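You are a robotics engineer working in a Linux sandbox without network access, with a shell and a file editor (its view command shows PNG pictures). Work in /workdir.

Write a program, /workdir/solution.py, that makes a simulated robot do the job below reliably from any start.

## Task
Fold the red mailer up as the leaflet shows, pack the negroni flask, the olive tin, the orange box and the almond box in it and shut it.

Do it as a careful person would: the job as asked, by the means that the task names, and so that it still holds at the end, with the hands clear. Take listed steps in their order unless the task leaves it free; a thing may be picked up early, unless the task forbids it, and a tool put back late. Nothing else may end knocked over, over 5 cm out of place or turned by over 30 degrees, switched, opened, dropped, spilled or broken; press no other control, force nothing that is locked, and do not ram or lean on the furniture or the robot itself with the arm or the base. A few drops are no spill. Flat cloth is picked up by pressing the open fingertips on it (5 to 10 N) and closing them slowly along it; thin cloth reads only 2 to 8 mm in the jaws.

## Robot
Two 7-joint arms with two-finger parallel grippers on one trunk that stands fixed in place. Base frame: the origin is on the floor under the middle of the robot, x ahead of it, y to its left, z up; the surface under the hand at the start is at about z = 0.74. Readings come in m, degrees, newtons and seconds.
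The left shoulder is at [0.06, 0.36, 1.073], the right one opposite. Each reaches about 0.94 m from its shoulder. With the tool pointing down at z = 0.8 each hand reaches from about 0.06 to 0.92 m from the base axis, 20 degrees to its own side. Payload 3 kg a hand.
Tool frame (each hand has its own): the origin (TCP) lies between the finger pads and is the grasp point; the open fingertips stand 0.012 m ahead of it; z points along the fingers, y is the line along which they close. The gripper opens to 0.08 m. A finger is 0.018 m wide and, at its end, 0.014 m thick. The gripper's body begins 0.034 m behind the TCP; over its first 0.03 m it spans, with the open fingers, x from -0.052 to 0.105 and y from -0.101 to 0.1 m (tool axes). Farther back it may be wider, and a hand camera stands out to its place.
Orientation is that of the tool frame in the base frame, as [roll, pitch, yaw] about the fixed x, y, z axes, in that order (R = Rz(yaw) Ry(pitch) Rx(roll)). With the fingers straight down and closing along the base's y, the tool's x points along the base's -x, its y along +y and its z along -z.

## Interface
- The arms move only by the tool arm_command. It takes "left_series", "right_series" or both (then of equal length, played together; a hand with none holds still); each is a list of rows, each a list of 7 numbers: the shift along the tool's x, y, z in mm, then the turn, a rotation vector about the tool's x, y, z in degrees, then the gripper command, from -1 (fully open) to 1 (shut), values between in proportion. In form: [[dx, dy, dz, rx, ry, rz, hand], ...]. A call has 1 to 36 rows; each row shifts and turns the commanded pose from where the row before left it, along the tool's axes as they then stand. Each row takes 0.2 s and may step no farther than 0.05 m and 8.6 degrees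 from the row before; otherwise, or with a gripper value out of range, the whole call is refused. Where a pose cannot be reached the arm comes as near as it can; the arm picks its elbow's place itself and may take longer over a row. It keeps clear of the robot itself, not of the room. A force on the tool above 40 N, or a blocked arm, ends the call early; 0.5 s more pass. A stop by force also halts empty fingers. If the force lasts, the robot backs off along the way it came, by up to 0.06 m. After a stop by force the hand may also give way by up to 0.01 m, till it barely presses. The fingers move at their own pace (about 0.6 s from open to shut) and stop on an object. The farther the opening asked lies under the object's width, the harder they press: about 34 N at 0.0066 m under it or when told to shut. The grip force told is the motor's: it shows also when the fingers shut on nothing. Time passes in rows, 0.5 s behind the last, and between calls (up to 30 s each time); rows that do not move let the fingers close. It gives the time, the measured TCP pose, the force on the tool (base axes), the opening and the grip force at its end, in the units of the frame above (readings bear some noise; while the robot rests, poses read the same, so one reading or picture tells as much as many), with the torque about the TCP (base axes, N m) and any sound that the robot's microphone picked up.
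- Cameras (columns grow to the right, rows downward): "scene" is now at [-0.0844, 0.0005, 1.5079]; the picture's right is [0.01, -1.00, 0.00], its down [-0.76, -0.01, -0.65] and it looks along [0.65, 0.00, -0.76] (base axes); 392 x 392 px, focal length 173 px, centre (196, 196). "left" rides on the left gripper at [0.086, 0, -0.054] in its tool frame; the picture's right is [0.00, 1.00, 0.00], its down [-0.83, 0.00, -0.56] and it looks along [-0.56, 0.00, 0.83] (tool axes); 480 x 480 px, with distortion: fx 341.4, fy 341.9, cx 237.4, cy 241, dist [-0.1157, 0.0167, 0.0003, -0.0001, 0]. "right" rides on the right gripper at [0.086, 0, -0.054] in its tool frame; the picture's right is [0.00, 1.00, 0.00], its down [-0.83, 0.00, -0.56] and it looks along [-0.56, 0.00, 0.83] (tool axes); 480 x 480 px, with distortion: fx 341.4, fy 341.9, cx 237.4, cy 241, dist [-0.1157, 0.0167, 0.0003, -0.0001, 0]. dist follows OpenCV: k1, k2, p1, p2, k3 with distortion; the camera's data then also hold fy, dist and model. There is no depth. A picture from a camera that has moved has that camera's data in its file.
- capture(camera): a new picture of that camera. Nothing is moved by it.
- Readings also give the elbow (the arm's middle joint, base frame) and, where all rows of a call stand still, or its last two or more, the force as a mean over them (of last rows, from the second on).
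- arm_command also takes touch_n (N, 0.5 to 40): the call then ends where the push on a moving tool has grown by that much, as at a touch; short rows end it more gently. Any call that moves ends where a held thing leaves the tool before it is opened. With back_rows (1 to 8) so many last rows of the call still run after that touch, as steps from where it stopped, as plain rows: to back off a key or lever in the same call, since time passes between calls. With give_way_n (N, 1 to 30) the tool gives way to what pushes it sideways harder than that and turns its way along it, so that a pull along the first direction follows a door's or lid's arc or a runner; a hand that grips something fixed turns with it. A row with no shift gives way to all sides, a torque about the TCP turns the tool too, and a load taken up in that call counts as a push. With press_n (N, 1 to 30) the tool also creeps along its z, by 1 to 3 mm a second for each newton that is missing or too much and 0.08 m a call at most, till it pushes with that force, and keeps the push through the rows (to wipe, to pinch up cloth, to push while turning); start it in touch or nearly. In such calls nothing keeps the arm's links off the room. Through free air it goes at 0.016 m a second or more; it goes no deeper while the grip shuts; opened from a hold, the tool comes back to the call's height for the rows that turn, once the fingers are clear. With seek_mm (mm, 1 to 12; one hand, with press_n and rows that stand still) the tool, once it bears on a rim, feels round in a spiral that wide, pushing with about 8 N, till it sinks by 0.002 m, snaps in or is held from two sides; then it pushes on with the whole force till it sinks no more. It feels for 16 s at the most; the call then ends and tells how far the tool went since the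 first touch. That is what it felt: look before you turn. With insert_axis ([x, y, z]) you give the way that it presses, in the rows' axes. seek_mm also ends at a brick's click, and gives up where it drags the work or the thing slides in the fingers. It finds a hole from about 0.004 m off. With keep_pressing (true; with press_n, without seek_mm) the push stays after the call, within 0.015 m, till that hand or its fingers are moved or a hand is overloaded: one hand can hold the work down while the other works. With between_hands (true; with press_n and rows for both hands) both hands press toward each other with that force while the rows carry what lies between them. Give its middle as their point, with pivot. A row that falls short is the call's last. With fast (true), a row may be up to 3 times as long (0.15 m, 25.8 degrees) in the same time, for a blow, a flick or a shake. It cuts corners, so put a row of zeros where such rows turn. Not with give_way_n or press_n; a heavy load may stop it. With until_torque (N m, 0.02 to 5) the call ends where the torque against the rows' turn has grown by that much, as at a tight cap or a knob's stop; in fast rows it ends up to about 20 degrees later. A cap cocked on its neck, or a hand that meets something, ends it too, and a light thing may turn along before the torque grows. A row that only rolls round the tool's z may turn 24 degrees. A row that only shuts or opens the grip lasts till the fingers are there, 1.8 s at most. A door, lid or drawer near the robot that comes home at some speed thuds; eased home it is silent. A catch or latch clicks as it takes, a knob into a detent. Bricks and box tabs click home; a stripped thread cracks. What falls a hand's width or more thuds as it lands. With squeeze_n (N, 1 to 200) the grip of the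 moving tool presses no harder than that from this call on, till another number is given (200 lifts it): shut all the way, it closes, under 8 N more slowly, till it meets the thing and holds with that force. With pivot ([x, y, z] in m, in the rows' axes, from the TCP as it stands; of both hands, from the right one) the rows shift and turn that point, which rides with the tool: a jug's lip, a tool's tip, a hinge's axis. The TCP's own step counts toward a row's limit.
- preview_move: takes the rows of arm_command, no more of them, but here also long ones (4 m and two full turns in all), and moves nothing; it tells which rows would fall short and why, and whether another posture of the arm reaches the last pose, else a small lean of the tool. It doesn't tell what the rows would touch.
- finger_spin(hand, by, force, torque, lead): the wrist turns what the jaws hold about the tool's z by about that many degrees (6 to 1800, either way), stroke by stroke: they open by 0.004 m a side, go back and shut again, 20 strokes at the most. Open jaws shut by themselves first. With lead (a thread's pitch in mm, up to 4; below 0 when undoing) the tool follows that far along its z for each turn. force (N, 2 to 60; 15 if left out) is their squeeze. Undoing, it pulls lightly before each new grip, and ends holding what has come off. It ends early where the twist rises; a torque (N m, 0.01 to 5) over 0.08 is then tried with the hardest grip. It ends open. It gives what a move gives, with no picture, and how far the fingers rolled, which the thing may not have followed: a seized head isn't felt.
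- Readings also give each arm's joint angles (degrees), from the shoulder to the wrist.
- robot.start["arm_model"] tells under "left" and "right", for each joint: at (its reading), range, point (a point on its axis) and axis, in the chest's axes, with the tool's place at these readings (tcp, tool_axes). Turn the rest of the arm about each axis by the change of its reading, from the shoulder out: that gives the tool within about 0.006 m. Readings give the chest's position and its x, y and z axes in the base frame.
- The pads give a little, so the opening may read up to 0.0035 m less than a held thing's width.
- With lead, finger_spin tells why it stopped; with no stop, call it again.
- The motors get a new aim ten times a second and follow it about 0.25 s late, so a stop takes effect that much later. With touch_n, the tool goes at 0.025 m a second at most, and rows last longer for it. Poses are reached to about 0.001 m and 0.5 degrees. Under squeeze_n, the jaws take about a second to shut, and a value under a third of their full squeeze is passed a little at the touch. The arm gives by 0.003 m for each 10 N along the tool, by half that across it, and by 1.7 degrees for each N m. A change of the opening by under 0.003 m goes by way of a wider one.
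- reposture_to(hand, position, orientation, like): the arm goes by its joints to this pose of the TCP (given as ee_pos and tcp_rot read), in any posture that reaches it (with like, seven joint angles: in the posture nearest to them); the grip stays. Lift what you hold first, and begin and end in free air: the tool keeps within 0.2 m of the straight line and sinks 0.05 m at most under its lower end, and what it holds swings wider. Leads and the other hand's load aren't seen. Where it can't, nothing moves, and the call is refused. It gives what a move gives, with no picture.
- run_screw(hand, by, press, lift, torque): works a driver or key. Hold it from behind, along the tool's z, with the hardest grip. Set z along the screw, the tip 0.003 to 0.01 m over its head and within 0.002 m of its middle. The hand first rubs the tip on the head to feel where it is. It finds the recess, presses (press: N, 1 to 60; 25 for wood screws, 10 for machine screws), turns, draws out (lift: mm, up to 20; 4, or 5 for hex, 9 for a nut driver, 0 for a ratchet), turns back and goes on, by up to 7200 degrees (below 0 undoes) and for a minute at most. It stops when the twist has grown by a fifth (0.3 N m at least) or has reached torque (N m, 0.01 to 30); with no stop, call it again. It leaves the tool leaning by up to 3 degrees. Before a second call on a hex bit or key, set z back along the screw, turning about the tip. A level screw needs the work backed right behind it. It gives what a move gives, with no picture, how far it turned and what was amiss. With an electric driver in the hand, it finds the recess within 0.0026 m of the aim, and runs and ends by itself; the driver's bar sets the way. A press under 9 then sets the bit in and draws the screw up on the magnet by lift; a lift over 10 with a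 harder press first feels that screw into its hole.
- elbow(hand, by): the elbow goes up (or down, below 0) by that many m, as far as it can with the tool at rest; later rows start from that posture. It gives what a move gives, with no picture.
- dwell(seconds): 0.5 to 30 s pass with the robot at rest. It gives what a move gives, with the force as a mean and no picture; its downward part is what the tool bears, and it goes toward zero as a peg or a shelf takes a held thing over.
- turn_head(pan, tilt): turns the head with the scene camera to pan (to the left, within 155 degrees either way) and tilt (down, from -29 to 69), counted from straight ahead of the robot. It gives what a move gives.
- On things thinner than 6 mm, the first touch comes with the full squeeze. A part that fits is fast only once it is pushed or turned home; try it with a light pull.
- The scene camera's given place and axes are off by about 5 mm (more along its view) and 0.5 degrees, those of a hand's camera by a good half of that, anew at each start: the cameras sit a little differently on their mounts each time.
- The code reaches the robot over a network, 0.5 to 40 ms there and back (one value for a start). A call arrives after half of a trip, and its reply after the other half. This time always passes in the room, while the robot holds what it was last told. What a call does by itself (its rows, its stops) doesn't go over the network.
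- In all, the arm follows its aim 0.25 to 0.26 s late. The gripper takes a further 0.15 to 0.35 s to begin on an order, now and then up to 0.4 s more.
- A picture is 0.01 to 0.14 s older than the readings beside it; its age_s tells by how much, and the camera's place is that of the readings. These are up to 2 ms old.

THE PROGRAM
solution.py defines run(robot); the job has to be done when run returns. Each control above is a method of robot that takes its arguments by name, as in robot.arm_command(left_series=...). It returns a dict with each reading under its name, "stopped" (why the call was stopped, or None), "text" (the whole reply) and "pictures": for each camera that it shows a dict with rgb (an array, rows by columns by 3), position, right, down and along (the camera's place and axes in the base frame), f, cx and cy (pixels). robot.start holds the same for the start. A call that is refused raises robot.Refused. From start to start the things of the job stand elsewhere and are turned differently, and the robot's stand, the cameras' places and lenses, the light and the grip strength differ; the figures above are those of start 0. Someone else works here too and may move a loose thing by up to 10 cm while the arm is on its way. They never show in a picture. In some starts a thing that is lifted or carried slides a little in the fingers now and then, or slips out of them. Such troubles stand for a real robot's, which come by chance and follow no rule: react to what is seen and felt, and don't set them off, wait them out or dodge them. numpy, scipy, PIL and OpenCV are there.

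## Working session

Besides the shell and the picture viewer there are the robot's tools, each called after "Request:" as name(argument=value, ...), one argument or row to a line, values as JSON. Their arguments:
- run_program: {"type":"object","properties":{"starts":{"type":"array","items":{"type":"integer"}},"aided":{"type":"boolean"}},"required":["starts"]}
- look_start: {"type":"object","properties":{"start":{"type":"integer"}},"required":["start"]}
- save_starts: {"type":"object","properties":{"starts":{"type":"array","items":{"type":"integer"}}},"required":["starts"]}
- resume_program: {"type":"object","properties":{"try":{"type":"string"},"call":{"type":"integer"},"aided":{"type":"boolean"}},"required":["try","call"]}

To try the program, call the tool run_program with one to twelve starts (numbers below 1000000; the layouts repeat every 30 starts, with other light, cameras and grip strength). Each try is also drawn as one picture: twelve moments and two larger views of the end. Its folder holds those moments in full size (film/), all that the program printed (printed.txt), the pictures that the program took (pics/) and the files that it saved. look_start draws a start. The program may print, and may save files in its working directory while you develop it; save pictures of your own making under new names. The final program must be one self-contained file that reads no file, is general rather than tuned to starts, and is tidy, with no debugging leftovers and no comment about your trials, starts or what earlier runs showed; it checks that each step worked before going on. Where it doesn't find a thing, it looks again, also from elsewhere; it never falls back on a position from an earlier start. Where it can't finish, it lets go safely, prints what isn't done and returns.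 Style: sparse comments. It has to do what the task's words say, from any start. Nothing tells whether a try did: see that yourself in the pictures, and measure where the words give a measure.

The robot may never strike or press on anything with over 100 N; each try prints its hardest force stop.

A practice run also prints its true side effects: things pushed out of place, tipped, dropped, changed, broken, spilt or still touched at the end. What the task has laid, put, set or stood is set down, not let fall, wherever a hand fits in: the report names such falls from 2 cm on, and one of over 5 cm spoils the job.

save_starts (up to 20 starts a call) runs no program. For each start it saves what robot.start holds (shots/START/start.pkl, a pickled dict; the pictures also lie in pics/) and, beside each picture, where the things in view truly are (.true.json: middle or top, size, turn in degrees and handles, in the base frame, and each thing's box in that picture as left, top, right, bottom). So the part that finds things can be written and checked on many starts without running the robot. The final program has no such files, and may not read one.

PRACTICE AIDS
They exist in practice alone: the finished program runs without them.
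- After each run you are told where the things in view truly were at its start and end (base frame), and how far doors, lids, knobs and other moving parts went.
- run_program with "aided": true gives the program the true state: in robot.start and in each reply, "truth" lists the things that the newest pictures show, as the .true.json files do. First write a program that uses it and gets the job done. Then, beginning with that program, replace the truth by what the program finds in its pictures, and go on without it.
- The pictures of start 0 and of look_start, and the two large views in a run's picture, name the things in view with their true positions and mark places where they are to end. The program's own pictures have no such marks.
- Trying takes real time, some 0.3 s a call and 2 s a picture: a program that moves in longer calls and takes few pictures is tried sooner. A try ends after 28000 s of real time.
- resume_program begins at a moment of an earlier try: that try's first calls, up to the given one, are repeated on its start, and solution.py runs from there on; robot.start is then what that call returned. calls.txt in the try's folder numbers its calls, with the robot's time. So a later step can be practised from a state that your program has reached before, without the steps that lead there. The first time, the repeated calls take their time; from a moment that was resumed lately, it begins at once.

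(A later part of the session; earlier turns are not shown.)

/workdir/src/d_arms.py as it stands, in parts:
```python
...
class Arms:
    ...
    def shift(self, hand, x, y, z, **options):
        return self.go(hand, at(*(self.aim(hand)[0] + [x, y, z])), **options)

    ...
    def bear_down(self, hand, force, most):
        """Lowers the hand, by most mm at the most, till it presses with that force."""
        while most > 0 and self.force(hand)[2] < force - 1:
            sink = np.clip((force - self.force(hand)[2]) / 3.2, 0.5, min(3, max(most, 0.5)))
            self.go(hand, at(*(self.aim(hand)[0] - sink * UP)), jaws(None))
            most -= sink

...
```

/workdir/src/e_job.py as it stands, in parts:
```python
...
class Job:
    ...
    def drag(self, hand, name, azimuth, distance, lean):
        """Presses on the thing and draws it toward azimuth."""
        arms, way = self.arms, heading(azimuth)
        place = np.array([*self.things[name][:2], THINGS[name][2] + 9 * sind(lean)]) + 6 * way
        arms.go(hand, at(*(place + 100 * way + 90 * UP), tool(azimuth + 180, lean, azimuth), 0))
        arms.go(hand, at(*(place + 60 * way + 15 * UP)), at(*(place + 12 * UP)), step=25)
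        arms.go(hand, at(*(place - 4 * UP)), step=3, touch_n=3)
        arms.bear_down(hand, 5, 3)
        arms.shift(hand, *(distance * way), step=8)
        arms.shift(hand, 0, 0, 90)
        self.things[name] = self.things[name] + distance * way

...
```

```bash
cd /workdir && sed -n 520,863p src/e_job.py
```

```text
            arms.wait(0.7)
            self.check_pinch("left")
            arms.go("right", at(*under))
        finally:
            arms.go("left", tilted(36, -10, 75), tilted(15, -8, 40), tilted(3, -2, 12), step=20, turn=4)
            arms.go("left", tilted(0, -1, 2), step=2.5)
        self.unpinch("left")

    def fold_back(self):
        arms, flat = self.arms, self.folds.get("back", 0) < 22

        def push_tuck(angle):
            """The finger slips outward meanwhile: pushed inward, the lid's crease would buckle."""
            return behind_flap((-40, 50), 90, angle, 203 + angle / 8, np.interp(angle, [35, 70], [55, 77]))

        def push_wall(angle):
            return behind_flap((-30, 50), 90, angle, np.interp(angle, [69, 90, 112], [125, 86, 53]),
                               np.interp(angle, [69, 125, 140], [77, 23, 18]))

        if flat:
            self.get_under_tuck()
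        arms.go("left", at(-151, -22, 90, tool(180, 32), 30))
        self.hold_flat("left", -151, -22, 180, 32, 30, 20)
        self.folds.pop("base", 0)
        if not flat:
            place, R, _ = under_tuck(20, 24)
            arms.go("right", at(*(place + [0, 50, 170]), R, 0), at(*(place + [0, 50, 0])), at(*place))
        arms.go("right", *[under_tuck(a, 26 - a / 8) for a in arc(20, 35, 3)])
        arms.go("right", *map(push_tuck, arc(35, 75, 3)))
        arms.go("right", push_tuck(69), push_wall(69), step=15)
        arms.go("right", *map(push_wall, arc(69, 142, 4)))
        if np.linalg.norm(arms.force("right")) < 2.5:
            raise Failed("the finger has missed the back wall")

        # The holding hand makes way for the lid's wing.
        self.ease_off("left", 15)
        self.hold_flat("left", -195, -22, 200, 20, 30, 12)
        arms.go("right", *PAUSE * 8, press_n=24)
        arms.go("right", *map(push_wall, arc(150, 69, 7)))
        self.ease_off("left")
        arms.move(left=[at(-190, -60, 110), at(-110, -90, 150, rx(12) @ tool(180), 40)],
                  right=[at(-40, 200, 290, tool(90, -12))])
        self.folds["front"] = 84
        self.locate(self.look(), "back", "front")

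    # -------- the side walls

    def viewpoint(self, hand):
        m = SIDE[hand]
        return at(m * 135, -100, 215, tool(mirrored(m, -20), 4), 0)

    def take_hold(self, hand):
        """That hand pinches the front wall and bears down, with the mailer at the work place."""
        arms, other = self.arms, OTHER[hand]
        if hand == "left":
            self.pinch_front(hand, -65, 27, 20)
            arms.go(other, at(*to_local(self.mailer, (430, -270, 240))))
            self.carry(hand, (np.clip(WORK_X, self.edge[0] + 100, self.edge[0] + 250), -10, -90))
        else:
            arms.go(hand, at(100, -50, 100, tool(0, 20), 40))
            self.pinch_front(hand, 60, 30, 20)
        arms.shift(hand, 0, 0, -4, step=2)
        arms.go(other, at(SIDE[other] * 260, -120, 215, tool(mirrored(SIDE[other], -50))), self.viewpoint(other))
        self.locate(self.look(other), None, "back")

    def fold_ears(self, hand):
        arms, m = self.arms, SIDE[hand]

        def reach(x, y, opening):
            return from_side(m, x, y, 27, 61, opening)

        arms.go(hand, from_side(m, 230, 0, 90, 61, 80))
        for end, astride, y, x in ((-1, -52, -4, 108), (1, 50, 12, 114)):
            arms.go(hand, reach(175, astride, 80), reach(135, astride, 80), step=30)
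            arms.go(hand, reach(135, y + 24 * end, 70), reach(132, y + 10 * end, 44), reach(122, y, 26),
                    reach(x, y, 26), *PAUSE, step=8)
            arms.go(hand, reach(165, y, 30))
        arms.go(hand, reach(165, 4, 70), *PAUSE, reach(134, 4, 70))
        arms.go(hand, reach(122, 3, 56), reach(108, 2, 40), reach(90, 2, 40), step=6)
        arms.go(hand, reach(70, 2, 54), *PAUSE, *PAUSE, step=5)
        arms.go(hand, reach(165, 0, 40), from_side(m, 230, 0, 90, 61, 0))
        views = self.look(hand)
        arms.go(hand, self.viewpoint(hand))
        self.locate(views + self.look(hand), hand + " ears", "back")
        if min(self.folds[hand + " front ear"], self.folds[hand + " back ear"]) < FOLDS[hand + " ears"][0]:
            raise Failed(f"the {hand} ears don't stay in")

    def raise_side(self, hand):
        """The holding hand tips the mailer, so that this one gets under the side flap."""
        arms, m, other = self.arms, SIDE[hand], OTHER[hand]
        place, R = arms.aim(other)
        grip = place + 4 * UP, R

        def front_at(angle, z):
            return turned(grip, (0, -59, 1.5), rx(90 - angle), z * UP)

        def push(angle):
            return behind_side(m, angle, 0, 40, np.interp(angle, [60, 90], [52, 40]),
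                               np.interp(angle, [35, 75], [180, 270]))

        tipped = turned(grip, (place[0], -59, 0), ry(-5 * m) @ rx(8), 20 * UP)
        arms.go(hand, from_side(m, 250, 0, 90, 52, 0))
        arms.move(**{hand: [from_side(m, 250, 0, 30, 52, 0), from_side(m, 245, 0, 14, 52, 0)],
                     other: [front_at(90, 0), tipped]}, step=20, turn=4)
        self.check_pinch(other)
        arms.go(hand, from_side(m, 205, 0, 14, 52, 0), step=20)
        arms.go(other, front_at(84, 0), front_at(84, -4), step=8, turn=3)
        arms.go(hand, *map(push, arc(8, 60, 6)))
        arms.go(other, front_at(90, -4), turn=2)
        arms.go(hand, *map(push, arc(60, 90, 6)))

    def roll_inner_wall(self, hand):
        """Pushed close to them, the first of the two creases at the top gives way alone."""
        arms, m = self.arms, SIDE[hand]
        arms.go(hand, *[behind_side(m, 90, angle, np.interp(angle, [0, 25], [36, 20]),
                                    np.interp(angle, [0, 30, 90], [40, 32, -3]), 270) for angle in arc(0, 89, 5)])
        arms.go(hand, at(90 * m, -5, 61), *PAUSE, astride_side(m, 65, 64, 0, 54), *PAUSE, step=5)

    def close_side(self, hand):
        arms, m, other = self.arms, SIDE[hand], OTHER[hand]

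        def nip(*pose):
            return astride_side(m, *pose)

        def at_wing(x, y, z):
            return from_side(-m, x, y, z, 58, 0)

        arms.go(hand, nip(54, 61, 12, 54), nip(53, 52, 10, 50), step=6)

        # The other hand sets the back wall upright, so that the inner wall clears its ear.
        arms.shift(other, 0, 0, 4, step=4)
        arms.go(other, jaws(40), *PAUSE)
        place, R = arms.aim(other)
        arms.go(other, at(*(place - 60 * R[:, 2])), at(-220 * m, -50, 130, tool(270, 30, mirrored(m, 180)), 0),
                at_wing(190, 60, 125), at_wing(175, 135, 125), at_wing(122, 135, 125))
        arms.go(other, at_wing(122, 100, 128), at_wing(122, 75, 128), step=9)
        arms.go(hand, nip(58, 39, 5, 44), nip(68, 29, 0, 33), nip(76, 21, 0, 25), step=4)
        arms.go(other, at_wing(122, 82, 128), *PAUSE, step=5)
        seated = self.squeeze_side(hand)
        arms.go(other, at_wing(122, 110, 128), at_wing(200, 110, 128), step=15)
        seated = seated or self.seat_tabs(hand)
        arms.go(hand, at(95 * m, -5, 22), step=4)
        arms.go(hand, jaws(40), *PAUSE, squeeze_n=200)
        arms.go(hand, at(95 * m, -5, 85))
        if not seated:
            raise Failed("the tabs don't click into their slots")

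    def squeeze_side(self, hand):
        """Closes the double wall, with a fresh grip where it sticks. Tells if the tabs clicked."""
        arms, x = self.arms, 95 * SIDE[hand]
        for _ in range(5):
            arms.go(hand, at(x, -5, 22, None, 0), *PAUSE * 3, step=2, squeeze_n=200)
            if arms.clicked() or arms.opening(hand) < 10.5:
                break
            arms.go(hand, jaws(arms.opening(hand) + 2), *PAUSE, at(x, -5, 20), step=2)
        return arms.clicked()

    def seat_tabs(self, hand):
        """Presses the double wall down till its tabs click into the base."""
        arms, x = self.arms, 95 * SIDE[hand]
        for squeeze, z in ((12, 8), (5, 6), (12, 6), (5, 4)):
            for way in (PAUSE * 2, [at(x, -5, 13), *PAUSE], [at(x, -5, z), *PAUSE]):
                arms.go(hand, *way, step=2, squeeze_n=squeeze)
                if arms.clicked():
                    return True
            arms.go(hand, at(x, -5, 19), step=4)
            arms.go(hand, at(x, -5, 22, None, 15), *PAUSE, step=1.5)
            if self.squeeze_side(hand):
                return True
        return False

    def fold_side(self, hand):
        m = SIDE[hand]
        outer, top, inner = (self.folds.get(f"{hand} {name}", 0) for name in ("outer", "top", "inner"))
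        self.take_hold(OTHER[hand])
        if outer < 20:
            self.fold_ears(hand)
        if top + inner < 70:
            self.raise_side(hand)
            self.roll_inner_wall(hand)
        else:
            self.arms.go(hand, astride_side(m, 110, 160, 42, 80), astride_side(m, 105, 95, 42, 80))
            self.arms.go(hand, astride_side(m, 42, 95, 42, 80), astride_side(m, 52, 72, 25, 56), step=6, turn=4)
        self.close_side(hand)
        self.folds.update(FOLDS[hand + " outer"][1][-1], front=88, back=87)
        self.look_at_box(None, "front", "back")

    def look_at_box(self, fold, *loose):
        arms = self.arms
        arms.frame = self.mailer
        for hand in HANDS:
            if arms.aim(hand)[0][1] > 0:
                arms.go(hand, at(SIDE[hand] * 220, -20, 160))
        arms.move(**{hand: [self.viewpoint(hand)] for hand in HANDS})
        self.locate(self.look(), fold, *loose)

    # -------- packing

    def lid_angle(self):
        """Counted from upright, with the back wall's lean taken into it."""
        return self.folds.get("lid", 0) + 1.5 * (self.folds["back"] - 90)

    def lay_in(self, hand, name, x, below):
        """Returns whether the hand let go of the thing on the mailer's floor or on the one below."""
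        arms, m, rest = self.arms, SIDE[hand], max(17, CARD + below + 7)
        arms.frame = self.mailer
        beside = at(m * 250, 0, 36, tool(270, 4))
        y = np.clip(-3 * self.lid_angle(), -30, 3)
        if not (self.bring(hand, name, beside, step=30)
                and self.bring(hand, name, at(m * 150, y, 82), at(x, y, 82), step=35)):
            return False
        arms.go(hand, at(x, 4, 76), at(x, 4, rest), step=5, touch_n=3, carrying=True)
        held = self.holds(hand, name)
        if held and arms.place(hand)[2] > rest + 14:
            if self.bring(hand, name, at(x, 4, 85), at(x, y, 85), at(m * 250, y, 85), beside, step=25):
                self.set_down(hand, 8, 70)
            return False
        arms.go(hand, jaws(THINGS[name][1] + 4), *PAUSE, *PAUSE)
        arms.go(hand, at(x, 0, 90), step=20)
        return held

    def pack_one(self, name, x, below):
        """Returns whether the thing is then in the mailer."""
        arms = self.arms
        hand = self.pick(name)
        laid = self.lay_in(hand, name, x, below)
        self.rise(hand, 90)
        arms.go(hand, at(x, -25, 150, tool(270), 50))
        seen = seen_packed(self.look(hand)[0], self.mailer, name)
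        arms.go(hand, at(SIDE[hand] * 250, -40, 130))
        if seen:
            return True
        self.look_at_box(None, "back")
        if laid:
            return bool(self.search_things([name]))
        self.find_again(name)
        return False

    def pack(self):
        self.arms.frame = self.mailer
        for hand, m in SIDE.items():
            self.arms.go(hand, at(m * 260, -40, 170, tool(270)))
        for name, x, below in PACKING:
            if name in self.things and not any(self.pack_one(name, x, below) for _ in range(4)):
                raise Failed(f"the {name} won't go in")
            self.things.pop(name, None)
        self.look_at_box(None, "back")

    # -------- the lid

    def fold_tuck(self):
        """Leaves the flap springy: pressing on the front wall, it is what keeps the lid shut."""
        arms = self.arms

        def at_wing(x, opening, z=130):
            return from_side(-1, x, 57.5, z, 75, opening)

        def bend(angle, above=0):
            out, y = lid_flap_grip(angle, 52)
            return at(-62, y, 173 + out + above, tool(0, 8), 52)

        arms.go("left", at(-220, -20, 160), at_wing(220, 52))
        arms.move(left=[at_wing(110, 52)], right=[at(150, 0, 255, tool(0), 52), bend(-30, 50)])
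        arms.go("left", at_wing(110, 12), jaws(0), *PAUSE * 2, at_wing(110, 0, 126.5))
        self.check_pinch("left")
        arms.go("right", bend(-30), *map(bend, arc(-30, 112, 6.5)))
        arms.go("right", *map(bend, arc(112, 40, 12)), bend(40, 45), at(200, -20, 250))
        arms.go("left", at_wing(110, 40), *PAUSE, at_wing(220, 40))
        self.look_at_box("tuck", "back")

    def fold_wing(self, hand):
        """The other hand holds the mailer down by its contents meanwhile."""
        arms, m, other = self.arms, SIDE[hand], OTHER[hand]

        def reach(x, y, opening=54):
            return from_side(m, x, y, 116, 70, opening)

        def bend(angle):
            out, y = lid_flap_grip(angle, 54)
            return reach(90 + out, y)

        arms.move(**{other: [at(-200 * m, -70, 150, tool(270, 25), 0), at(-34 * m, -45, 110), at(-34 * m, -15, 56)],
                     hand: [at(220 * m, -20, 160), reach(220, 30), reach(190, 124)]})
        arms.go(other, at(-34 * m, -15, 38), step=3, touch_n=4)
        arms.bear_down(other, 14, 5)
        arms.go(hand, reach(128, 124), reach(127, 118))
        arms.go(hand, *map(bend, arc(-27, 95, 7)))
        arms.go(hand, reach(56, 56), step=5)
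        arms.go(hand, reach(56, 56, 30), *PAUSE, jaws(0), *PAUSE, *PAUSE)
        doubled = arms.opening(hand) > 4.5
        arms.go(hand, reach(56, 56, 70), *PAUSE, reach(130, 56, 70), reach(220, 30, 70))
        self.ease_off(other, 12)
        arms.go(other, at(-34 * m, -45, 110), at(-200 * m, -70, 150))
        if not doubled:
            raise Failed(f"the lid's {hand} wing didn't fold")
        self.folds[hand + " wing"] = 93
        self.look_at_box(None, "back")

    def shut(self):
        """The right hand holds the mailer down by its side wall while the left one swings the lid."""
        arms, start = self.arms, np.clip(self.lid_angle(), -10, 52)
        place, R, _ = astride_tuck(start, 56, 2)

        def at_wall(x, z):
            return from_side(1, x, 10, z, 73, 0)

        def swing(begin, end, *grip):
            arms.bear_down("right", 11, 5)
            arms.go("left", astride_tuck(begin, *grip), *PAUSE * 2, step=5)
            return arms.go("left", *[astride_tuck(angle, *grip) for angle in arc(begin, end, 2.5)], touch_n=14)

        arms.move(left=[at(-160, -30, 235, R, 56), at(*(place + 60 * UP))],
                  right=[at(220, -20, 160), at_wall(220, 110), at_wall(115, 82)])
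        arms.move(left=[at(*(place + 45 * UP))], right=[at_wall(95, 80)], step=6)
        arms.go("right", at_wall(95, 66), step=2, touch_n=4)
        arms.bear_down("right", 11, 5)
        # The jaws stay narrow at first, lest the lid lag and the flap's edge get in between them.
        if not (arms.go("left", at(*place), step=5, touch_n=14) and swing(start, 52, 40, 0)
                and any(swing(52, 78, 50 - further, further) for further in (2, 6, 10))):
            raise Failed("the lid catches on its way down")
        arms.go("left", jaws(80), *PAUSE)
        arms.shift("left", 0, 0, -12, step=2)
        arms.bear_down("left", 14, 16)
        home = arms.place("left")[2] < 56
        self.ease_off("left", 75)
        self.ease_off("right", 12)
        arms.go("right", from_side(1, 300, 0, 130, 80, 0))
        arms.go("left", at(-135, -65, 150), self.viewpoint("left"))
        if not home:
            raise Failed("the lid won't go down")
        self.folds["back"] = 90
        self.locate(self.look(), "lid")


def run(robot):
    job = Job(robot)
    steps = job.steps()
    for i, (_, action, fold) in enumerate(steps):
        try:
            job.carry_out(action, fold)
        except (Failed, robot.Refused):
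            print(f"Not done: {'; '.join(step[0] for step in steps[i:])}.")
            return
    print("The mailer is folded, packed and shut.")
```

```bash
cd /workdir && cat src/a_head.py src/d_arms.py
```

```text
"""Folds the red mailer, packs the four things in it and shuts it.

Lengths are in mm, angles in degrees, heights count from the table top. A hand's
place is the point midway between its fingertips. A pose on the table is (x, y, yaw).
The mailer's own frame lies in the middle of its base, with Y toward the lid.
"""
import itertools
import re

import cv2
import numpy as np
from scipy.optimize import least_squares
from scipy.spatial.transform import Rotation

TABLE_Z = 740.0
HANDS = ("left", "right")
SIDE = {"left": -1, "right": 1}
ROOM = (0.0, 0.0, 0.0)


class Failed(Exception):
    pass


def sind(a):
    return np.sin(np.radians(a))


def cosd(a):
    return np.cos(np.radians(a))


def wrap(a, half=180):
    return (a + half) % (2 * half) - half


def turning(vector):
    return Rotation.from_rotvec(np.radians(vector)).as_matrix()


def rx(a):
    return turning([a, 0, 0])


def ry(a):
    return turning([0, a, 0])


def rz(a):
    return turning([0, 0, a])


def to_room(pose, points):
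    return np.asarray(points, float) @ rz(pose[2]).T + [pose[0], pose[1], 0]


def to_local(pose, points):
    return (np.asarray(points, float) - [pose[0], pose[1], 0]) @ rz(pose[2])


def arc(start, end, step):
    return np.linspace(start, end, int(abs(end - start) / step) + 2)[1:]


# ---------------------------------------------------------------- arms

TIP = 12.0
REACH = 775
DOWN = np.diag([-1.0, 1.0, -1.0])
UP = np.array([0.0, 0.0, 1.0])
OTHER = {"left": "right", "right": "left"}


def shoulder(hand):
    return np.array([60.0, -360.0 * SIDE[hand], 0.0])


def stretch(hand, station):
    """The wrist's distance from the shoulder."""
    place, R, _ = station
    return np.linalg.norm(place - 210 * R[:, 2] - shoulder(hand) - 333 * UP)


def tool(azimuth, lean=0, toward=None):
    """Fingers down and the camera out toward azimuth; the hand then leans that or another way."""
    toward = azimuth if toward is None else toward
    return rz(toward) @ ry(lean) @ rz(-toward) @ rz(azimuth + 180) @ DOWN


def at(x, y, z, orientation=None, opening=None):
    return np.array([x, y, z], float), orientation, opening


def jaws(opening):
    return None, None, opening


PAUSE = [jaws(None)] * 2


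def lean_and_azimuth(hand, R):
    """Splits an orientation so that blending two of them keeps the wrist within its range."""
    axis = np.array([R[1, 2], -R[0, 2], 0])
    sine = np.linalg.norm(axis)
    lean = axis * np.degrees(np.arctan2(sine, -R[2, 2])) / max(sine, 1e-9)
    x = turning(-lean) @ R[:, 0]
    middle = 180 + 60 * SIDE[hand]
    return np.array([*lean[:2], wrap(np.degrees(np.arctan2(x[1], x[0])) - middle) + middle])


def row_between(start, end):
    (p0, R0, _), (p1, R1, opening) = start, end
    shift = R0.T @ (p1 - TIP * R1[:, 2] - p0 + TIP * R0[:, 2])
    turn = np.degrees(Rotation.from_matrix(R0.T @ R1).as_rotvec())
    return [float(v) for v in (*shift, *turn, np.clip(1 - opening / 40, -1, 1))]


def rows_along(start, path):
    return [row_between(a, b) for a, b in zip([start] + path, path)]


class Arms:
    """Moves the hands through stations (place, orientation, opening), given in self.frame."""

    def __init__(self, robot):
        self.robot, self.state, self.frame = robot, robot.start, ROOM
        self.aims = {hand: (*self.measured(hand), 80) for hand in HANDS}

    def measured(self, hand):
        R = Rotation.from_euler("xyz", self.state[hand + "_tcp_rot"], degrees=True).as_matrix()
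        return np.array(self.state[hand + "_ee_pos"]) * 1000 - TABLE_Z * UP + TIP * R[:, 2], R

    def aim(self, hand):
        place, R, _ = self.aims[hand]
        return to_local(self.frame, place), rz(-self.frame[2]) @ R

    def place(self, hand):
        return to_local(self.frame, self.measured(hand)[0])

    def force(self, hand):
        return rz(-self.frame[2]) @ self.state[hand + "_contact_force"]

    def opening(self, hand):
        return self.state[hand + "_grip_width"] * 1000

    def clicked(self):
        return any(line.startswith("heard") and "click" in line
                   for line in self.state["text"].splitlines())

    def unloaded(self, hand):
        """The measured pose, less how far the arm gives under its load."""
        place, R = self.measured(hand)
        return place - R @ ([0.15, 0.15, 0.3] * (R.T @ self.state[hand + "_contact_force"])), R

    def renew_aim(self, hand, loaded=True):
        self.aims[hand] = (*(self.unloaded(hand) if loaded else self.measured(hand)), self.aims[hand][2])

    def in_room(self, hand, way):
        place, R, opening = self.aims[hand]
        stations = []
        for new_place, new_R, new_opening in way:
            place = place if new_place is None else to_room(self.frame, new_place)
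            R = R if new_R is None else rz(self.frame[2]) @ new_R
            opening = opening if new_opening is None else new_opening
            stations.append((place, R, opening))
        return stations

    def path(self, hand, stations, step, turn):
        path, start = [], self.aims[hand]
        for end in stations:
            a, b = lean_and_azimuth(hand, start[1]), lean_and_azimuth(hand, end[1])
            fewest = max(np.linalg.norm(end[0] - start[0]) / step, np.linalg.norm(b - a) / turn)
            for n in itertools.count(max(1, int(np.ceil(fewest - 1e-3)))):
                blend = [(start[0] + (end[0] - start[0]) * t, a + (b - a) * t)
                         for t in np.arange(1, n + 1) / n]
                piece = [(p, turning([c[0], c[1], 0]) @ tool(c[2]), end[2]) for p, c in blend]
                sizes = np.linalg.norm(np.array(rows_along(start, piece))[:, :6].reshape(n, 2, 3), axis=2)
                if (sizes < [49.5, 8.5]).all():
                    break
            path += piece
            start = end
        return path

    def move(self, left=(), right=(), step=40, turn=8, carrying=False, **options):
        """Returns False where it ends early: at a touch, or when what it carries is lost."""
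        ways = {hand: self.in_room(hand, way) for hand, way in zip(HANDS, (left, right)) if len(way)}
        moving = list(ways)
        while ways:
            paths = {hand: self.path(hand, way, step, turn) for hand, way in ways.items()}
            length = max(map(len, paths.values()))
            paths = {hand: path + path[-1:] * (length - len(path)) for hand, path in paths.items()}
            done = min(length, 36)
            series = {hand + "_series": rows_along(self.aims[hand], path[:done])
                      for hand, path in paths.items()}
            self.state = self.robot.arm_command(**series, **options)
            self.aims.update({hand: path[done - 1] for hand, path in paths.items()})
            stopped = self.state["stopped"]
            if stopped:
                touched, lost = "as much as was asked" in stopped, "left the tool" in stopped
                for hand in paths if touched or lost else HANDS:
                    self.renew_aim(hand)
                if touched or (lost and carrying):
                    return False
                if not lost:
                    raise Failed(stopped)
                done = min(int(re.search(r"\d+", stopped)[0]), length - 1)
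            ways = {hand: path[done:] for hand, path in paths.items() if path[done:]}
        for hand in moving:
            if "press_n" in options:
                self.renew_aim(hand)
            elif np.linalg.norm(self.unloaded(hand)[0] - self.aims[hand][0]) > 15:
                self.renew_aim(hand)
                raise Failed(f"the {hand} hand fell short of its aim")
            elif (np.linalg.norm(self.force(hand)) < 1.6
                  and np.linalg.norm(self.state[hand + "_moment"]) < 0.08):
                self.renew_aim(hand, loaded=False)
        return True

    def go(self, hand, *way, **options):
        return self.move(**{hand: way}, **options)

    def shift(self, hand, x, y, z, **options):
        return self.go(hand, at(*(self.aim(hand)[0] + [x, y, z])), **options)

    def reposture(self, hand, station=jaws(None)):
        """Goes there by the joints, into a posture with the elbow up and the wrist straight."""
        place, R, _ = self.in_room(hand, [station])[0]
        tcp = place - TIP * R[:, 2] + TABLE_Z * UP
        swing = SIDE[hand] * np.degrees(np.arctan2(*(tcp - shoulder(hand))[1::-1]))
        roll = np.clip(swing - SIDE[hand] * (lean_and_azimuth(hand, R)[2] - 180), -209, 119)
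        self.state = self.robot.reposture_to(
            hand=hand, position=(tcp / 1000).tolist(),
            orientation=Rotation.from_matrix(R).as_euler("xyz", degrees=True).tolist(),
            like=[float(v) for v in (swing, 30, 0, 125, 0, 40, roll)])
        self.renew_aim(hand, loaded=False)
        if self.state["stopped"]:
            raise Failed(self.state["stopped"])

    def bear_down(self, hand, force, most):
        """Lowers the hand, by most mm at the most, till it presses with that force."""
        while most > 0 and self.force(hand)[2] < force - 1:
            sink = np.clip((force - self.force(hand)[2]) / 3.2, 0.5, min(3, max(most, 0.5)))
            self.go(hand, at(*(self.aim(hand)[0] - sink * UP)), jaws(None))
            most -= sink

    def wait(self, seconds):
        self.state = self.robot.dwell(seconds=seconds)
```

```bash
cd /workdir && python3 - <<'E'
p='src/e_job.py'; s=open(p).read()
a='''        arms.bear_down(hand, 5, 3)
        arms.shift(hand, *(distance * way), step=8)'''
b='''        arms.bear_down(hand, 11, 5)
        arms.shift(hand, *(distance * way), step=8)'''
assert a in s; s=s.replace(a,b)
a='''        arms.shift("left", 0, 0, -12, step=2)
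        arms.bear_down("left", 14, 16)
'''
b='''        arms.shift("left", 0, 8, -12, step=2)
        arms.bear_down("left", 14, 16)
        arms.shift("left", 0, -3, 0, step=1.5)
'''
assert a in s; s=s.replace(a,b)
open(p,'w').write(s)
E
SCENE=0 dev/b; cat dev/hook.py | head -80; cat dev/sum.py; ls runs | tail -8
```

```text
# ======== DEV HOOK
import pickle, sys, time
np.set_printoptions(suppress=True, linewidth=250)
_H=dict(n=0,saves={},job=None,truth=None,t0=time.time())
def _log(*a):
    with open('trace.txt','a') as f: f.write(re.sub(r'\[ ','[',re.sub(r' +',' ',' '.join(str(x) for x in a)))+'\n')
def _T():
    return {t['name'].replace('red mailer ',''):t for t in _H['truth'] or []}
def _where():
    f=sys._getframe(); out=[]
    while f:
        if isinstance(f.f_locals.get('self'),Job) and f.f_code.co_name[0] not in '_<': out.append(f'{f.f_code.co_name}:{f.f_lineno}')
        f=f.f_back
    return '<'.join(out[:2]) if out and out[0].split(':')[0] in ('hold_flat','ease_off','rise','set_down','bring') else out[0] if out else '-'
class _Robot:
    def __init__(s,r): s.r=r; s.start=r.start; s.Refused=r.Refused; _H['truth']=r.start.get('truth')
    def __getattr__(s,name):
        def call(**k):
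            q=getattr(s.r,name)(**k); _H['n']+=1; _H['truth']=q.get('truth') or _H['truth']; job=_H['job']
            if name in ('capture','preview_move'): return q
            A=job.arms; old=A.state; A.state=q; T=_T(); m=T.get('red mailer'); ab=lambda n:''.join(w[0] for w in n.split())
            hs=[h for h in HANDS if h+'_series' in k or k.get('hand')==h or np.linalg.norm(A.force(h))>3]
            t=' '.join(f"{h[0].upper()}{np.round(A.place(h)).astype(int)}F{np.round(A.force(h)).astype(int)}w{A.opening(h):.0f}" for h in hs)
            b=f"box{np.round(to_local(A.frame,np.array(m['centre'])*1000-[0,0,741])).astype(int)}{wrap(m['yaw']-A.frame[2]):+.0f}t{m['tilt']}" if m else ''
            a=' '.join(f"{ab(n)}={t['now']:.0f}" for n,t in sorted(T.items()) if 'now' in t and abs(t['now']-_H.setdefault('ang',{}).get(n,0))>2.5 and not _H['ang'].update({n:t['now']}))
            for n_ in THINGS:
                if n_ in T:
                    c=np.array(T[n_]['centre'])*1000-[0,0,740]
                    for h in hs:
                        p_,R_=A.measured(h)
                        if np.linalg.norm(c-p_)<40 and A.opening(h)<60: a+=f" {n_[:3]}{np.round((c-p_)@R_).astype(int)}t{T[n_]['tilt']}"
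            if _where().startswith('seatX') and all(hs[-1 if 'right_series' in k else 0]+n in T for n in (' outer wall',' wall top',' inner wall')):
                h=hs[-1 if 'right_series' in k else 0]; o,tp,i=[T[h+n]['now'] for n in (' outer wall',' wall top',' inner wall')]
                tab=np.array([98.3,1.5,0])+59.2*heading(o)+6.5*heading(o+tp)+60*heading(o+tp+i)
                a+=f" <{o} {tp} {i} tab {tab[0]:.2f} {tab[1]:.2f} w{A.opening(h):.2f} g{q[h+'_grasp_force']:.0f} fw{T.get('front wall',{}).get('now')} bw{T.get('back wall',{}).get('now')}>"
            _log(_H['n'],_where(),t,b,a,*[l for l in q['text'].split('\n') if l.startswith('heard') or 'short' in l],('STOP '+q['stopped'][:90]) if q['stopped'] and 'as much' not in q['stopped'] else '')
            with open('joints.txt','a') as f: f.write(f"{_H['n']} {q['clock']:.0f}s {np.round(q['left_joint angles']).astype(int)} {np.round(q['right_joint angles']).astype(int)}\n")
            A.state=old; return q
        return call
_vinit=View.__init__
def _vi(s,hand,picture,opening,white=None):
    _vinit(s,hand,picture,opening,white); s.opening=opening; s.key=[float(x) for x in picture['position']]
View.__init__=_vi
def _ev(kind,views,**k):
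    with open('events.pkl','ab') as f: pickle.dump(dict(kind=kind,n=_H['n'],views=[(v.hand,v.key,v.opening,v.white,v.mount.copy()) for v in views],truth=_T(),**k),f)
_fit=fit_mailer
def _err(pose):
    m=_T().get('red mailer')
    return f"err{np.round(to_local(pose,np.array(m['centre'])*1000-[0,0,741])[:2],1)}{wrap(m['yaw']-pose[2]):+.1f}" if m else np.round(pose,1)
def fit_mailer(views,pose,folds,loose=(),**k):
    r=_fit(views,pose,folds,loose,**k)
    if _H.get('qs') is not None: _H['qs'].append(round(100*r[2])); return r
    _log('  FIT',_H['n'],f'q={r[2]:.2f}',_err(r[0]),np.round(np.r_[views[0].mount,views[-1].mount],1) if k.get('calibrate') else '')
    _ev('fit',views,pose=pose,folds=dict(folds),loose=loose,r=r,k=k)
    return r
_loc=Job.locate
def _locate(self,views,fold,*loose):
    _H['qs']=[]; _ev('loc',views,pose=self.mailer,folds=dict(self.folds),fold=fold,loose=loose); n=len(FOLDS[fold][1]) if fold else 1
    try: _loc(self,views,fold,*loose)
    finally:
        names=[*loose,*(FOLDS[fold][1][0] if fold else [])]; ab=lambda n:''.join(w[0] for w in n.split())
        _log('  LOC',_H['n'],fold,_H['qs'][-n:],f"n={len(_H['qs'])//n}",_err(self.mailer),' '.join(f"{ab(k)}={self.folds.get(k,0):.0f}" for k in names)); _H['qs']=None
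Job.locate=_locate
_find=find_thing
def find_thing(views,name,*a):
    r=_find(views,name,*a); t=_T().get(name); _ev('find',views,name=name,a=a,r=r)
    _log('  FIND',_H['n'],name,None if r is None else np.round(r),f"true {np.round(np.array(t['centre'])*1000-[0,0,740])} {t['yaw']} t{t['tilt']}" if t else ''); return r
_sp=seen_packed
def seen_packed(view,mailer,name):
    pixels = view.project(to_room(mailer, ground(np.arange(-84, 85, 2), np.arange(-46, 53, 2), 30)))
    tints = np.stack([sample(view.yellow, pixels), sample(view.pink, pixels)], -1)
    nearest = np.linalg.norm(tints[..., None, :] - list(TINTS_INSIDE.values()), axis=-1).argmin(-1)
    _ev('packed',[view],mailer=mailer,name=name); _log('  PACKED',_H['n'],name,4*np.bincount(nearest.ravel(),minlength=5)[1:]); return _sp(view,mailer,name)
def _save(job,i):
    _H['saves'][i]=dict(n=_H['n'],job={k:v for k,v in job.__dict__.items() if k not in('robot','arms')},aims=job.arms.aims,frame=job.arms.frame)
    pickle.dump(_H['saves'],open('state.pkl','wb'))
def run(robot):
    robot=_Robot(robot); job=_H['job']=Job(robot); first=0
import sys,glob,re,collections
# sum.py PREFIX  : per call site the largest force, plus stops and troubles
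W=collections.defaultdict(list)
for d in sorted(sum([glob.glob(f'/workdir/runs/{p}*') for p in sys.argv[1:]],[])):
    try: L=open(d+'/trace.txt').read().splitlines()
    except OSError: continue
    name=d.split('/')[-1]
    for l in L:
        if 'STOP' in l or 'LET GO' in l or 'FAILED' in l or 'out of reach' in l: print(name,l[:190])
        m=re.match(r'\d+ (\S+) ',l)
        if m:
            f=max([sum(int(v)**2 for v in g.split())**.5 for g in re.findall(r'F\[([-\d ]+)\]',l)]+[0])
            W[m[1]].append((f,name))
        m=re.match(r' LOC (\d+) (.*?) \[([\d, ]+)\] n=(\d+) (.*)',l)
        if m:
            q=max(map(int,m[3].split(',')))
            e=re.match(r'err\[(\S+) +(\S+) *\]([-+][\d.]+)',m[5])
            if q<70 or int(m[4])>2 or (e and (max(abs(float(e[1])),abs(float(e[2])))>2.5 or abs(float(e[3]))>1.2)): print(name,l[:150])
for k,v in W.items():
    if max(v)[0]>19: print(k,'n',len(v),'max %.0f %s'%max(v),'median %.0f'%sorted(v)[len(v)//2][0])
106_start223
106_start224
106_start225
106_start226
106_start227
106_start228
106_start229
107_start222
```

Request:
run_program(
  starts=[225,222,211],
  aided=true,
)

```text
start 225: the program ran to its end; ended at 707 s after 427 calls; force stops 0; side effects: none; picture: runs/108_start225/film.png
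truly, at the start (base frame, m): red mailer middle [0.494, -0.079, 0.741], turned -89.0 degrees; negroni flask middle [0.483, 0.219, 0.749], turned 116.0 degrees; red mailer inside top [0.498, -0.079, 0.743], turned -89.0 degrees; olive tin middle [0.688, 0.105, 0.749], turned -56.0 degrees; orange box middle [0.537, -0.531, 0.749], turned -124.0 degrees; almond box middle [0.507, -0.377, 0.75], turned 47.0 degrees; red mailer left lid wing middle [0.669, 0.033, 0.741], turned to 0.0 degrees (shut 90.0, open 0.0); red mailer left back ear middle [0.579, 0.044, 0.741], turned to 0.0 degrees (shut 90.0, open 0.0); red mailer left inner wall middle [0.491, 0.114, 0.741], turned to 0.0 degrees (shut 90.0, open 0.0); red mailer right inner wall middle [0.498, -0.272, 0.741], turned to 0.0 degrees (shut 90.0, open 0.0); red mailer left wall top middle [0.491, 0.082, 0.741], turned to 0.0 degrees (shut 90.0, open 0.0); red mailer right wall top middle [0.497, -0.24, 0.741], turned to 0.0 degrees (shut 90.0, open 0.0); red mailer left outer wall middle [0.492, 0.049, 0.741], turned to -0.0 degrees (shut 90.0, open 0.0); red mailer right outer wall middle [0.496, -0.207, 0.741], turned to -0.0 degrees (shut 90.0, open 0.0); red mailer right back ear middle [0.583, -0.198, 0.741], turned to 0.0 degrees (shut 90.0, open 0.0); red mailer right front ear middle [0.409, -0.201, 0.741], turned to -0.0 degrees (shut 90.0, open 0.0)
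truly, at the end (base frame, m): red mailer middle [0.584, -0.009, 0.741], turned -94.0 degrees; red mailer left wall top middle [0.591, 0.086, 0.801], turned to 81.2 degrees (shut 90.0, open 0.0); red mailer left lid wing middle [0.591, 0.076, 0.779], turned to 92.9 degrees (shut 90.0, open 0.0); red mailer left outer wall middle [0.592, 0.089, 0.771], turned to 89.6 degrees (shut 90.0, open 0.0); red mailer left inner wall middle [0.591, 0.082, 0.773], turned to 98.1 degrees (shut 90.0, open 0.0); red mailer right wall top middle [0.577, -0.104, 0.801], turned to 81.5 degrees (shut 90.0, open 0.0); red mailer right outer wall middle [0.577, -0.107, 0.771], turned to 89.6 degrees (shut 90.0, open 0.0); red mailer lid middle [0.586, -0.009, 0.801], turned to 90.0 degrees (shut 90.0, open 0.0); red mailer tuck flap middle [0.529, -0.005, 0.775], turned to 89.6 degrees (shut 90.0, open 0.0); red mailer right inner wall middle [0.578, -0.1, 0.772], turned to 97.7 degrees (shut 90.0, open 0.0); red mailer front wall middle [0.526, -0.005, 0.771], turned to 90.5 degrees (shut 90.0, open 0.0); red mailer right lid wing middle [0.578, -0.095, 0.779], turned to 92.3 degrees (shut 90.0, open 0.0); red mailer back wall middle [0.643, -0.014, 0.771], turned to 89.9 degrees (shut 90.0, open 0.0); leaflet middle [0.891, -0.064, 0.873], turned -88.0 degrees
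truly, parts that move: red mailer left lid wing turns from 90 (shut) to 0 (open) degrees: 0 at the start, -1 to 172 on the way, 92.9 at the end; red mailer left back ear turns from 90 (shut) to 0 (open) degrees: 0 at the start, -32.2 to 147.5 on the way, 89.5 at the end; red mailer left inner wall turns from 90 (shut) to 0 (open) degrees: 0 at the start, 0 to 109.7 on the way, 98.1 at the end; red mailer right inner wall turns from 90 (shut) to 0 (open) degrees: 0 at the start, 0 to 109.6 on the way, 97.7 at the end; red mailer left wall top turns from 90 (shut) to 0 (open) degrees: 0 at the start, -0.5 to 97.9 on the way, 81.2 at the end; red mailer right wall top turns from 90 (shut) to 0 (open) degrees: 0 at the start, 0 to 98 on the way, 81.5 at the end; red mailer left outer wall turns from 90 (shut) to 0 (open) degrees: -0 at the start, -2.1 to 90.4 on the way, 89.6 at the end; red mailer right outer wall turns from 90 (shut) to 0 (open) degrees: -0 at the start, -0.6 to 90.4 on the way, 89.6 at the end
Trouble: the lid won't go down

start 222: the program ran to its end; ended at 732 s after 436 calls; force stops 0; side effects: none; picture: runs/108_start222/film.png
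truly, at the start (base frame, m): red mailer middle [0.505, 0.055, 0.741], turned -107.0 degrees; negroni flask middle [0.6, 0.336, 0.749], turned 157.0 degrees; red mailer inside top [0.509, 0.053, 0.743], turned -107.0 degrees; olive tin middle [0.757, 0.274, 0.749], turned -150.0 degrees; orange box middle [0.639, -0.25, 0.749], turned 51.0 degrees; almond box middle [0.459, -0.272, 0.75], turned -121.0 degrees; red mailer left inner wall middle [0.562, 0.239, 0.741], turned to 0.0 degrees (shut 90.0, open 0.0); red mailer left wall top middle [0.552, 0.208, 0.741], turned to 0.0 degrees (shut 90.0, open 0.0); red mailer left outer wall middle [0.543, 0.177, 0.741], turned to -0.0 degrees (shut 90.0, open 0.0); red mailer left back ear middle [0.624, 0.145, 0.741], turned to 0.0 degrees (shut 90.0, open 0.0); red mailer left front ear middle [0.457, 0.196, 0.741], turned to -0.0 degrees (shut 90.0, open 0.0); red mailer right back ear middle [0.553, -0.087, 0.741], turned to 0.0 degrees (shut 90.0, open 0.0); red mailer right lid wing middle [0.642, -0.101, 0.741], turned to 0.0 degrees (shut 90.0, open 0.0); red mailer right inner wall middle [0.449, -0.13, 0.741], turned to 0.0 degrees (shut 90.0, open 0.0); red mailer right wall top middle [0.458, -0.099, 0.741], turned to 0.0 degrees (shut 90.0, open 0.0); red mailer left lid wing middle [0.706, 0.107, 0.741], turned to 0.0 degrees (shut 90.0, open 0.0)
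truly, at the end (base frame, m): red mailer middle [0.598, -0.006, 0.741], turned -94.0 degrees; red mailer left wall top middle [0.604, 0.089, 0.801], turned to 81.8 degrees (shut 90.0, open 0.0); red mailer left lid wing middle [0.604, 0.08, 0.776], turned to 92.8 degrees (shut 90.0, open 0.0); red mailer left outer wall middle [0.604, 0.093, 0.771], turned to 89.6 degrees (shut 90.0, open 0.0); red mailer left inner wall middle [0.603, 0.085, 0.772], turned to 97.4 degrees (shut 90.0, open 0.0); red mailer right wall top middle [0.592, -0.101, 0.801], turned to 81.4 degrees (shut 90.0, open 0.0); red mailer lid middle [0.599, -0.006, 0.798], turned to 92.0 degrees (shut 90.0, open 0.0); red mailer right outer wall middle [0.591, -0.104, 0.771], turned to 89.6 degrees (shut 90.0, open 0.0); red mailer front wall middle [0.539, -0.002, 0.771], turned to 90.2 degrees (shut 90.0, open 0.0); red mailer tuck flap middle [0.542, -0.002, 0.77], turned to 87.4 degrees (shut 90.0, open 0.0); red mailer right inner wall middle [0.592, -0.097, 0.773], turned to 97.8 degrees (shut 90.0, open 0.0); red mailer back wall middle [0.656, -0.009, 0.771], turned to 90.3 degrees (shut 90.0, open 0.0)
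truly, parts that move: red mailer left inner wall turns from 90 (shut) to 0 (open) degrees: 0 at the start, 0 to 109.3 on the way, 97.4 at the end; red mailer left wall top turns from 90 (shut) to 0 (open) degrees: 0 at the start, -0.1 to 98.2 on the way, 81.8 at the end; red mailer left outer wall turns from 90 (shut) to 0 (open) degrees: -0 at the start, -1.7 to 90.4 on the way, 89.6 at the end; red mailer left back ear turns from 90 (shut) to 0 (open) degrees: 0 at the start, -31.9 to 148.4 on the way, 89.5 at the end; red mailer left front ear turns from 90 (shut) to 0 (open) degrees: -0 at the start, -63.6 to 150.6 on the way, 89.5 at the end; red mailer right back ear turns from 90 (shut) to 0 (open) degrees: 0 at the start, -31.9 to 140.6 on the way, 89.5 at the end; red mailer right lid wing turns from 90 (shut) to 0 (open) degrees: 0 at the start, 0 to 172 on the way, 93.1 at the end; red mailer right inner wall turns from 90 (shut) to 0 (open) degrees: 0 at the start, 0 to 109.8 on the way, 97.8 at the end
Trouble: the lid won't go down

start 211: the program ran to its end; ended at 692 s after 423 calls; force stops 0; side effects: none; picture: runs/108_start211/film.png
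truly, at the start (base frame, m): red mailer middle [0.524, 0.119, 0.741], turned -124.0 degrees; negroni flask middle [0.482, 0.385, 0.749], turned 120.0 degrees; red mailer inside top [0.527, 0.117, 0.743], turned -124.0 degrees; olive tin middle [0.627, 0.371, 0.749], turned 56.0 degrees; orange box middle [0.628, -0.357, 0.749], turned -168.0 degrees; almond box middle [0.502, -0.233, 0.75], turned 27.0 degrees; red mailer right lid wing middle [0.61, -0.069, 0.741], turned to 0.0 degrees (shut 90.0, open 0.0); red mailer right back ear middle [0.529, -0.03, 0.741], turned to 0.0 degrees (shut 90.0, open 0.0); red mailer left front ear middle [0.518, 0.268, 0.741], turned to -0.0 degrees (shut 90.0, open 0.0); red mailer front wall middle [0.45, 0.168, 0.741], turned to 0.0 degrees (shut 90.0, open 0.0); red mailer left outer wall middle [0.595, 0.226, 0.741], turned to -0.0 degrees (shut 90.0, open 0.0); red mailer right inner wall middle [0.416, -0.041, 0.741], turned to 0.0 degrees (shut 90.0, open 0.0); red mailer right wall top middle [0.434, -0.014, 0.741], turned to 0.0 degrees (shut 90.0, open 0.0); red mailer left wall top middle [0.613, 0.253, 0.741], turned to 0.0 degrees (shut 90.0, open 0.0); red mailer right outer wall middle [0.452, 0.013, 0.741], turned to -0.0 degrees (shut 90.0, open 0.0); red mailer left inner wall middle [0.631, 0.28, 0.741], turned to 0.0 degrees (shut 90.0, open 0.0)
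truly, at the end (base frame, m): red mailer middle [0.58, -0.005, 0.741], turned -92.0 degrees; red mailer left wall top middle [0.584, 0.091, 0.801], turned to 82.6 degrees (shut 90.0, open 0.0); red mailer left lid wing middle [0.585, 0.081, 0.776], turned to 93.0 degrees (shut 90.0, open 0.0); red mailer left outer wall middle [0.584, 0.094, 0.771], turned to 89.6 degrees (shut 90.0, open 0.0); red mailer left inner wall middle [0.584, 0.087, 0.772], turned to 96.7 degrees (shut 90.0, open 0.0); red mailer right wall top middle [0.576, -0.1, 0.801], turned to 80.6 degrees (shut 90.0, open 0.0); red mailer right outer wall middle [0.576, -0.103, 0.771], turned to 89.6 degrees (shut 90.0, open 0.0); red mailer lid middle [0.581, -0.005, 0.798], turned to 92.2 degrees (shut 90.0, open 0.0); red mailer front wall middle [0.521, -0.002, 0.771], turned to 90.4 degrees (shut 90.0, open 0.0); red mailer right inner wall middle [0.576, -0.096, 0.773], turned to 98.6 degrees (shut 90.0, open 0.0); red mailer tuck flap middle [0.524, -0.002, 0.77], turned to 87.2 degrees (shut 90.0, open 0.0); red mailer back wall middle [0.639, -0.007, 0.771], turned to 90.1 degrees (shut 90.0, open 0.0); leaflet middle [0.894, -0.004, 0.873], turned -95.0 degrees
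truly, parts that move: red mailer right lid wing turns from 90 (shut) to 0 (open) degrees: 0 at the start, 0 to 172 on the way, 92.6 at the end; red mailer right back ear turns from 90 (shut) to 0 (open) degrees: 0 at the start, -32.8 to 142.5 on the way, 89.5 at the end; red mailer left front ear turns from 90 (shut) to 0 (open) degrees: -0 at the start, -57.3 to 147 on the way, 89.5 at the end; red mailer front wall turns from 90 (shut) to 0 (open) degrees: 0 at the start, 0 to 154.7 on the way, 90.4 at the end; red mailer left outer wall turns from 90 (shut) to 0 (open) degrees: -0 at the start, -1.2 to 90.4 on the way, 89.6 at the end; red mailer right inner wall turns from 90 (shut) to 0 (open) degrees: 0 at the start, 0 to 109.7 on the way, 98.6 at the end; red mailer right wall top turns from 90 (shut) to 0 (open) degrees: 0 at the start, 0 to 94.4 on the way, 80.6 at the end; red mailer left wall top turns from 90 (shut) to 0 (open) degrees: 0 at the start, -0.2 to 98.5 on the way, 82.6 at the end
```

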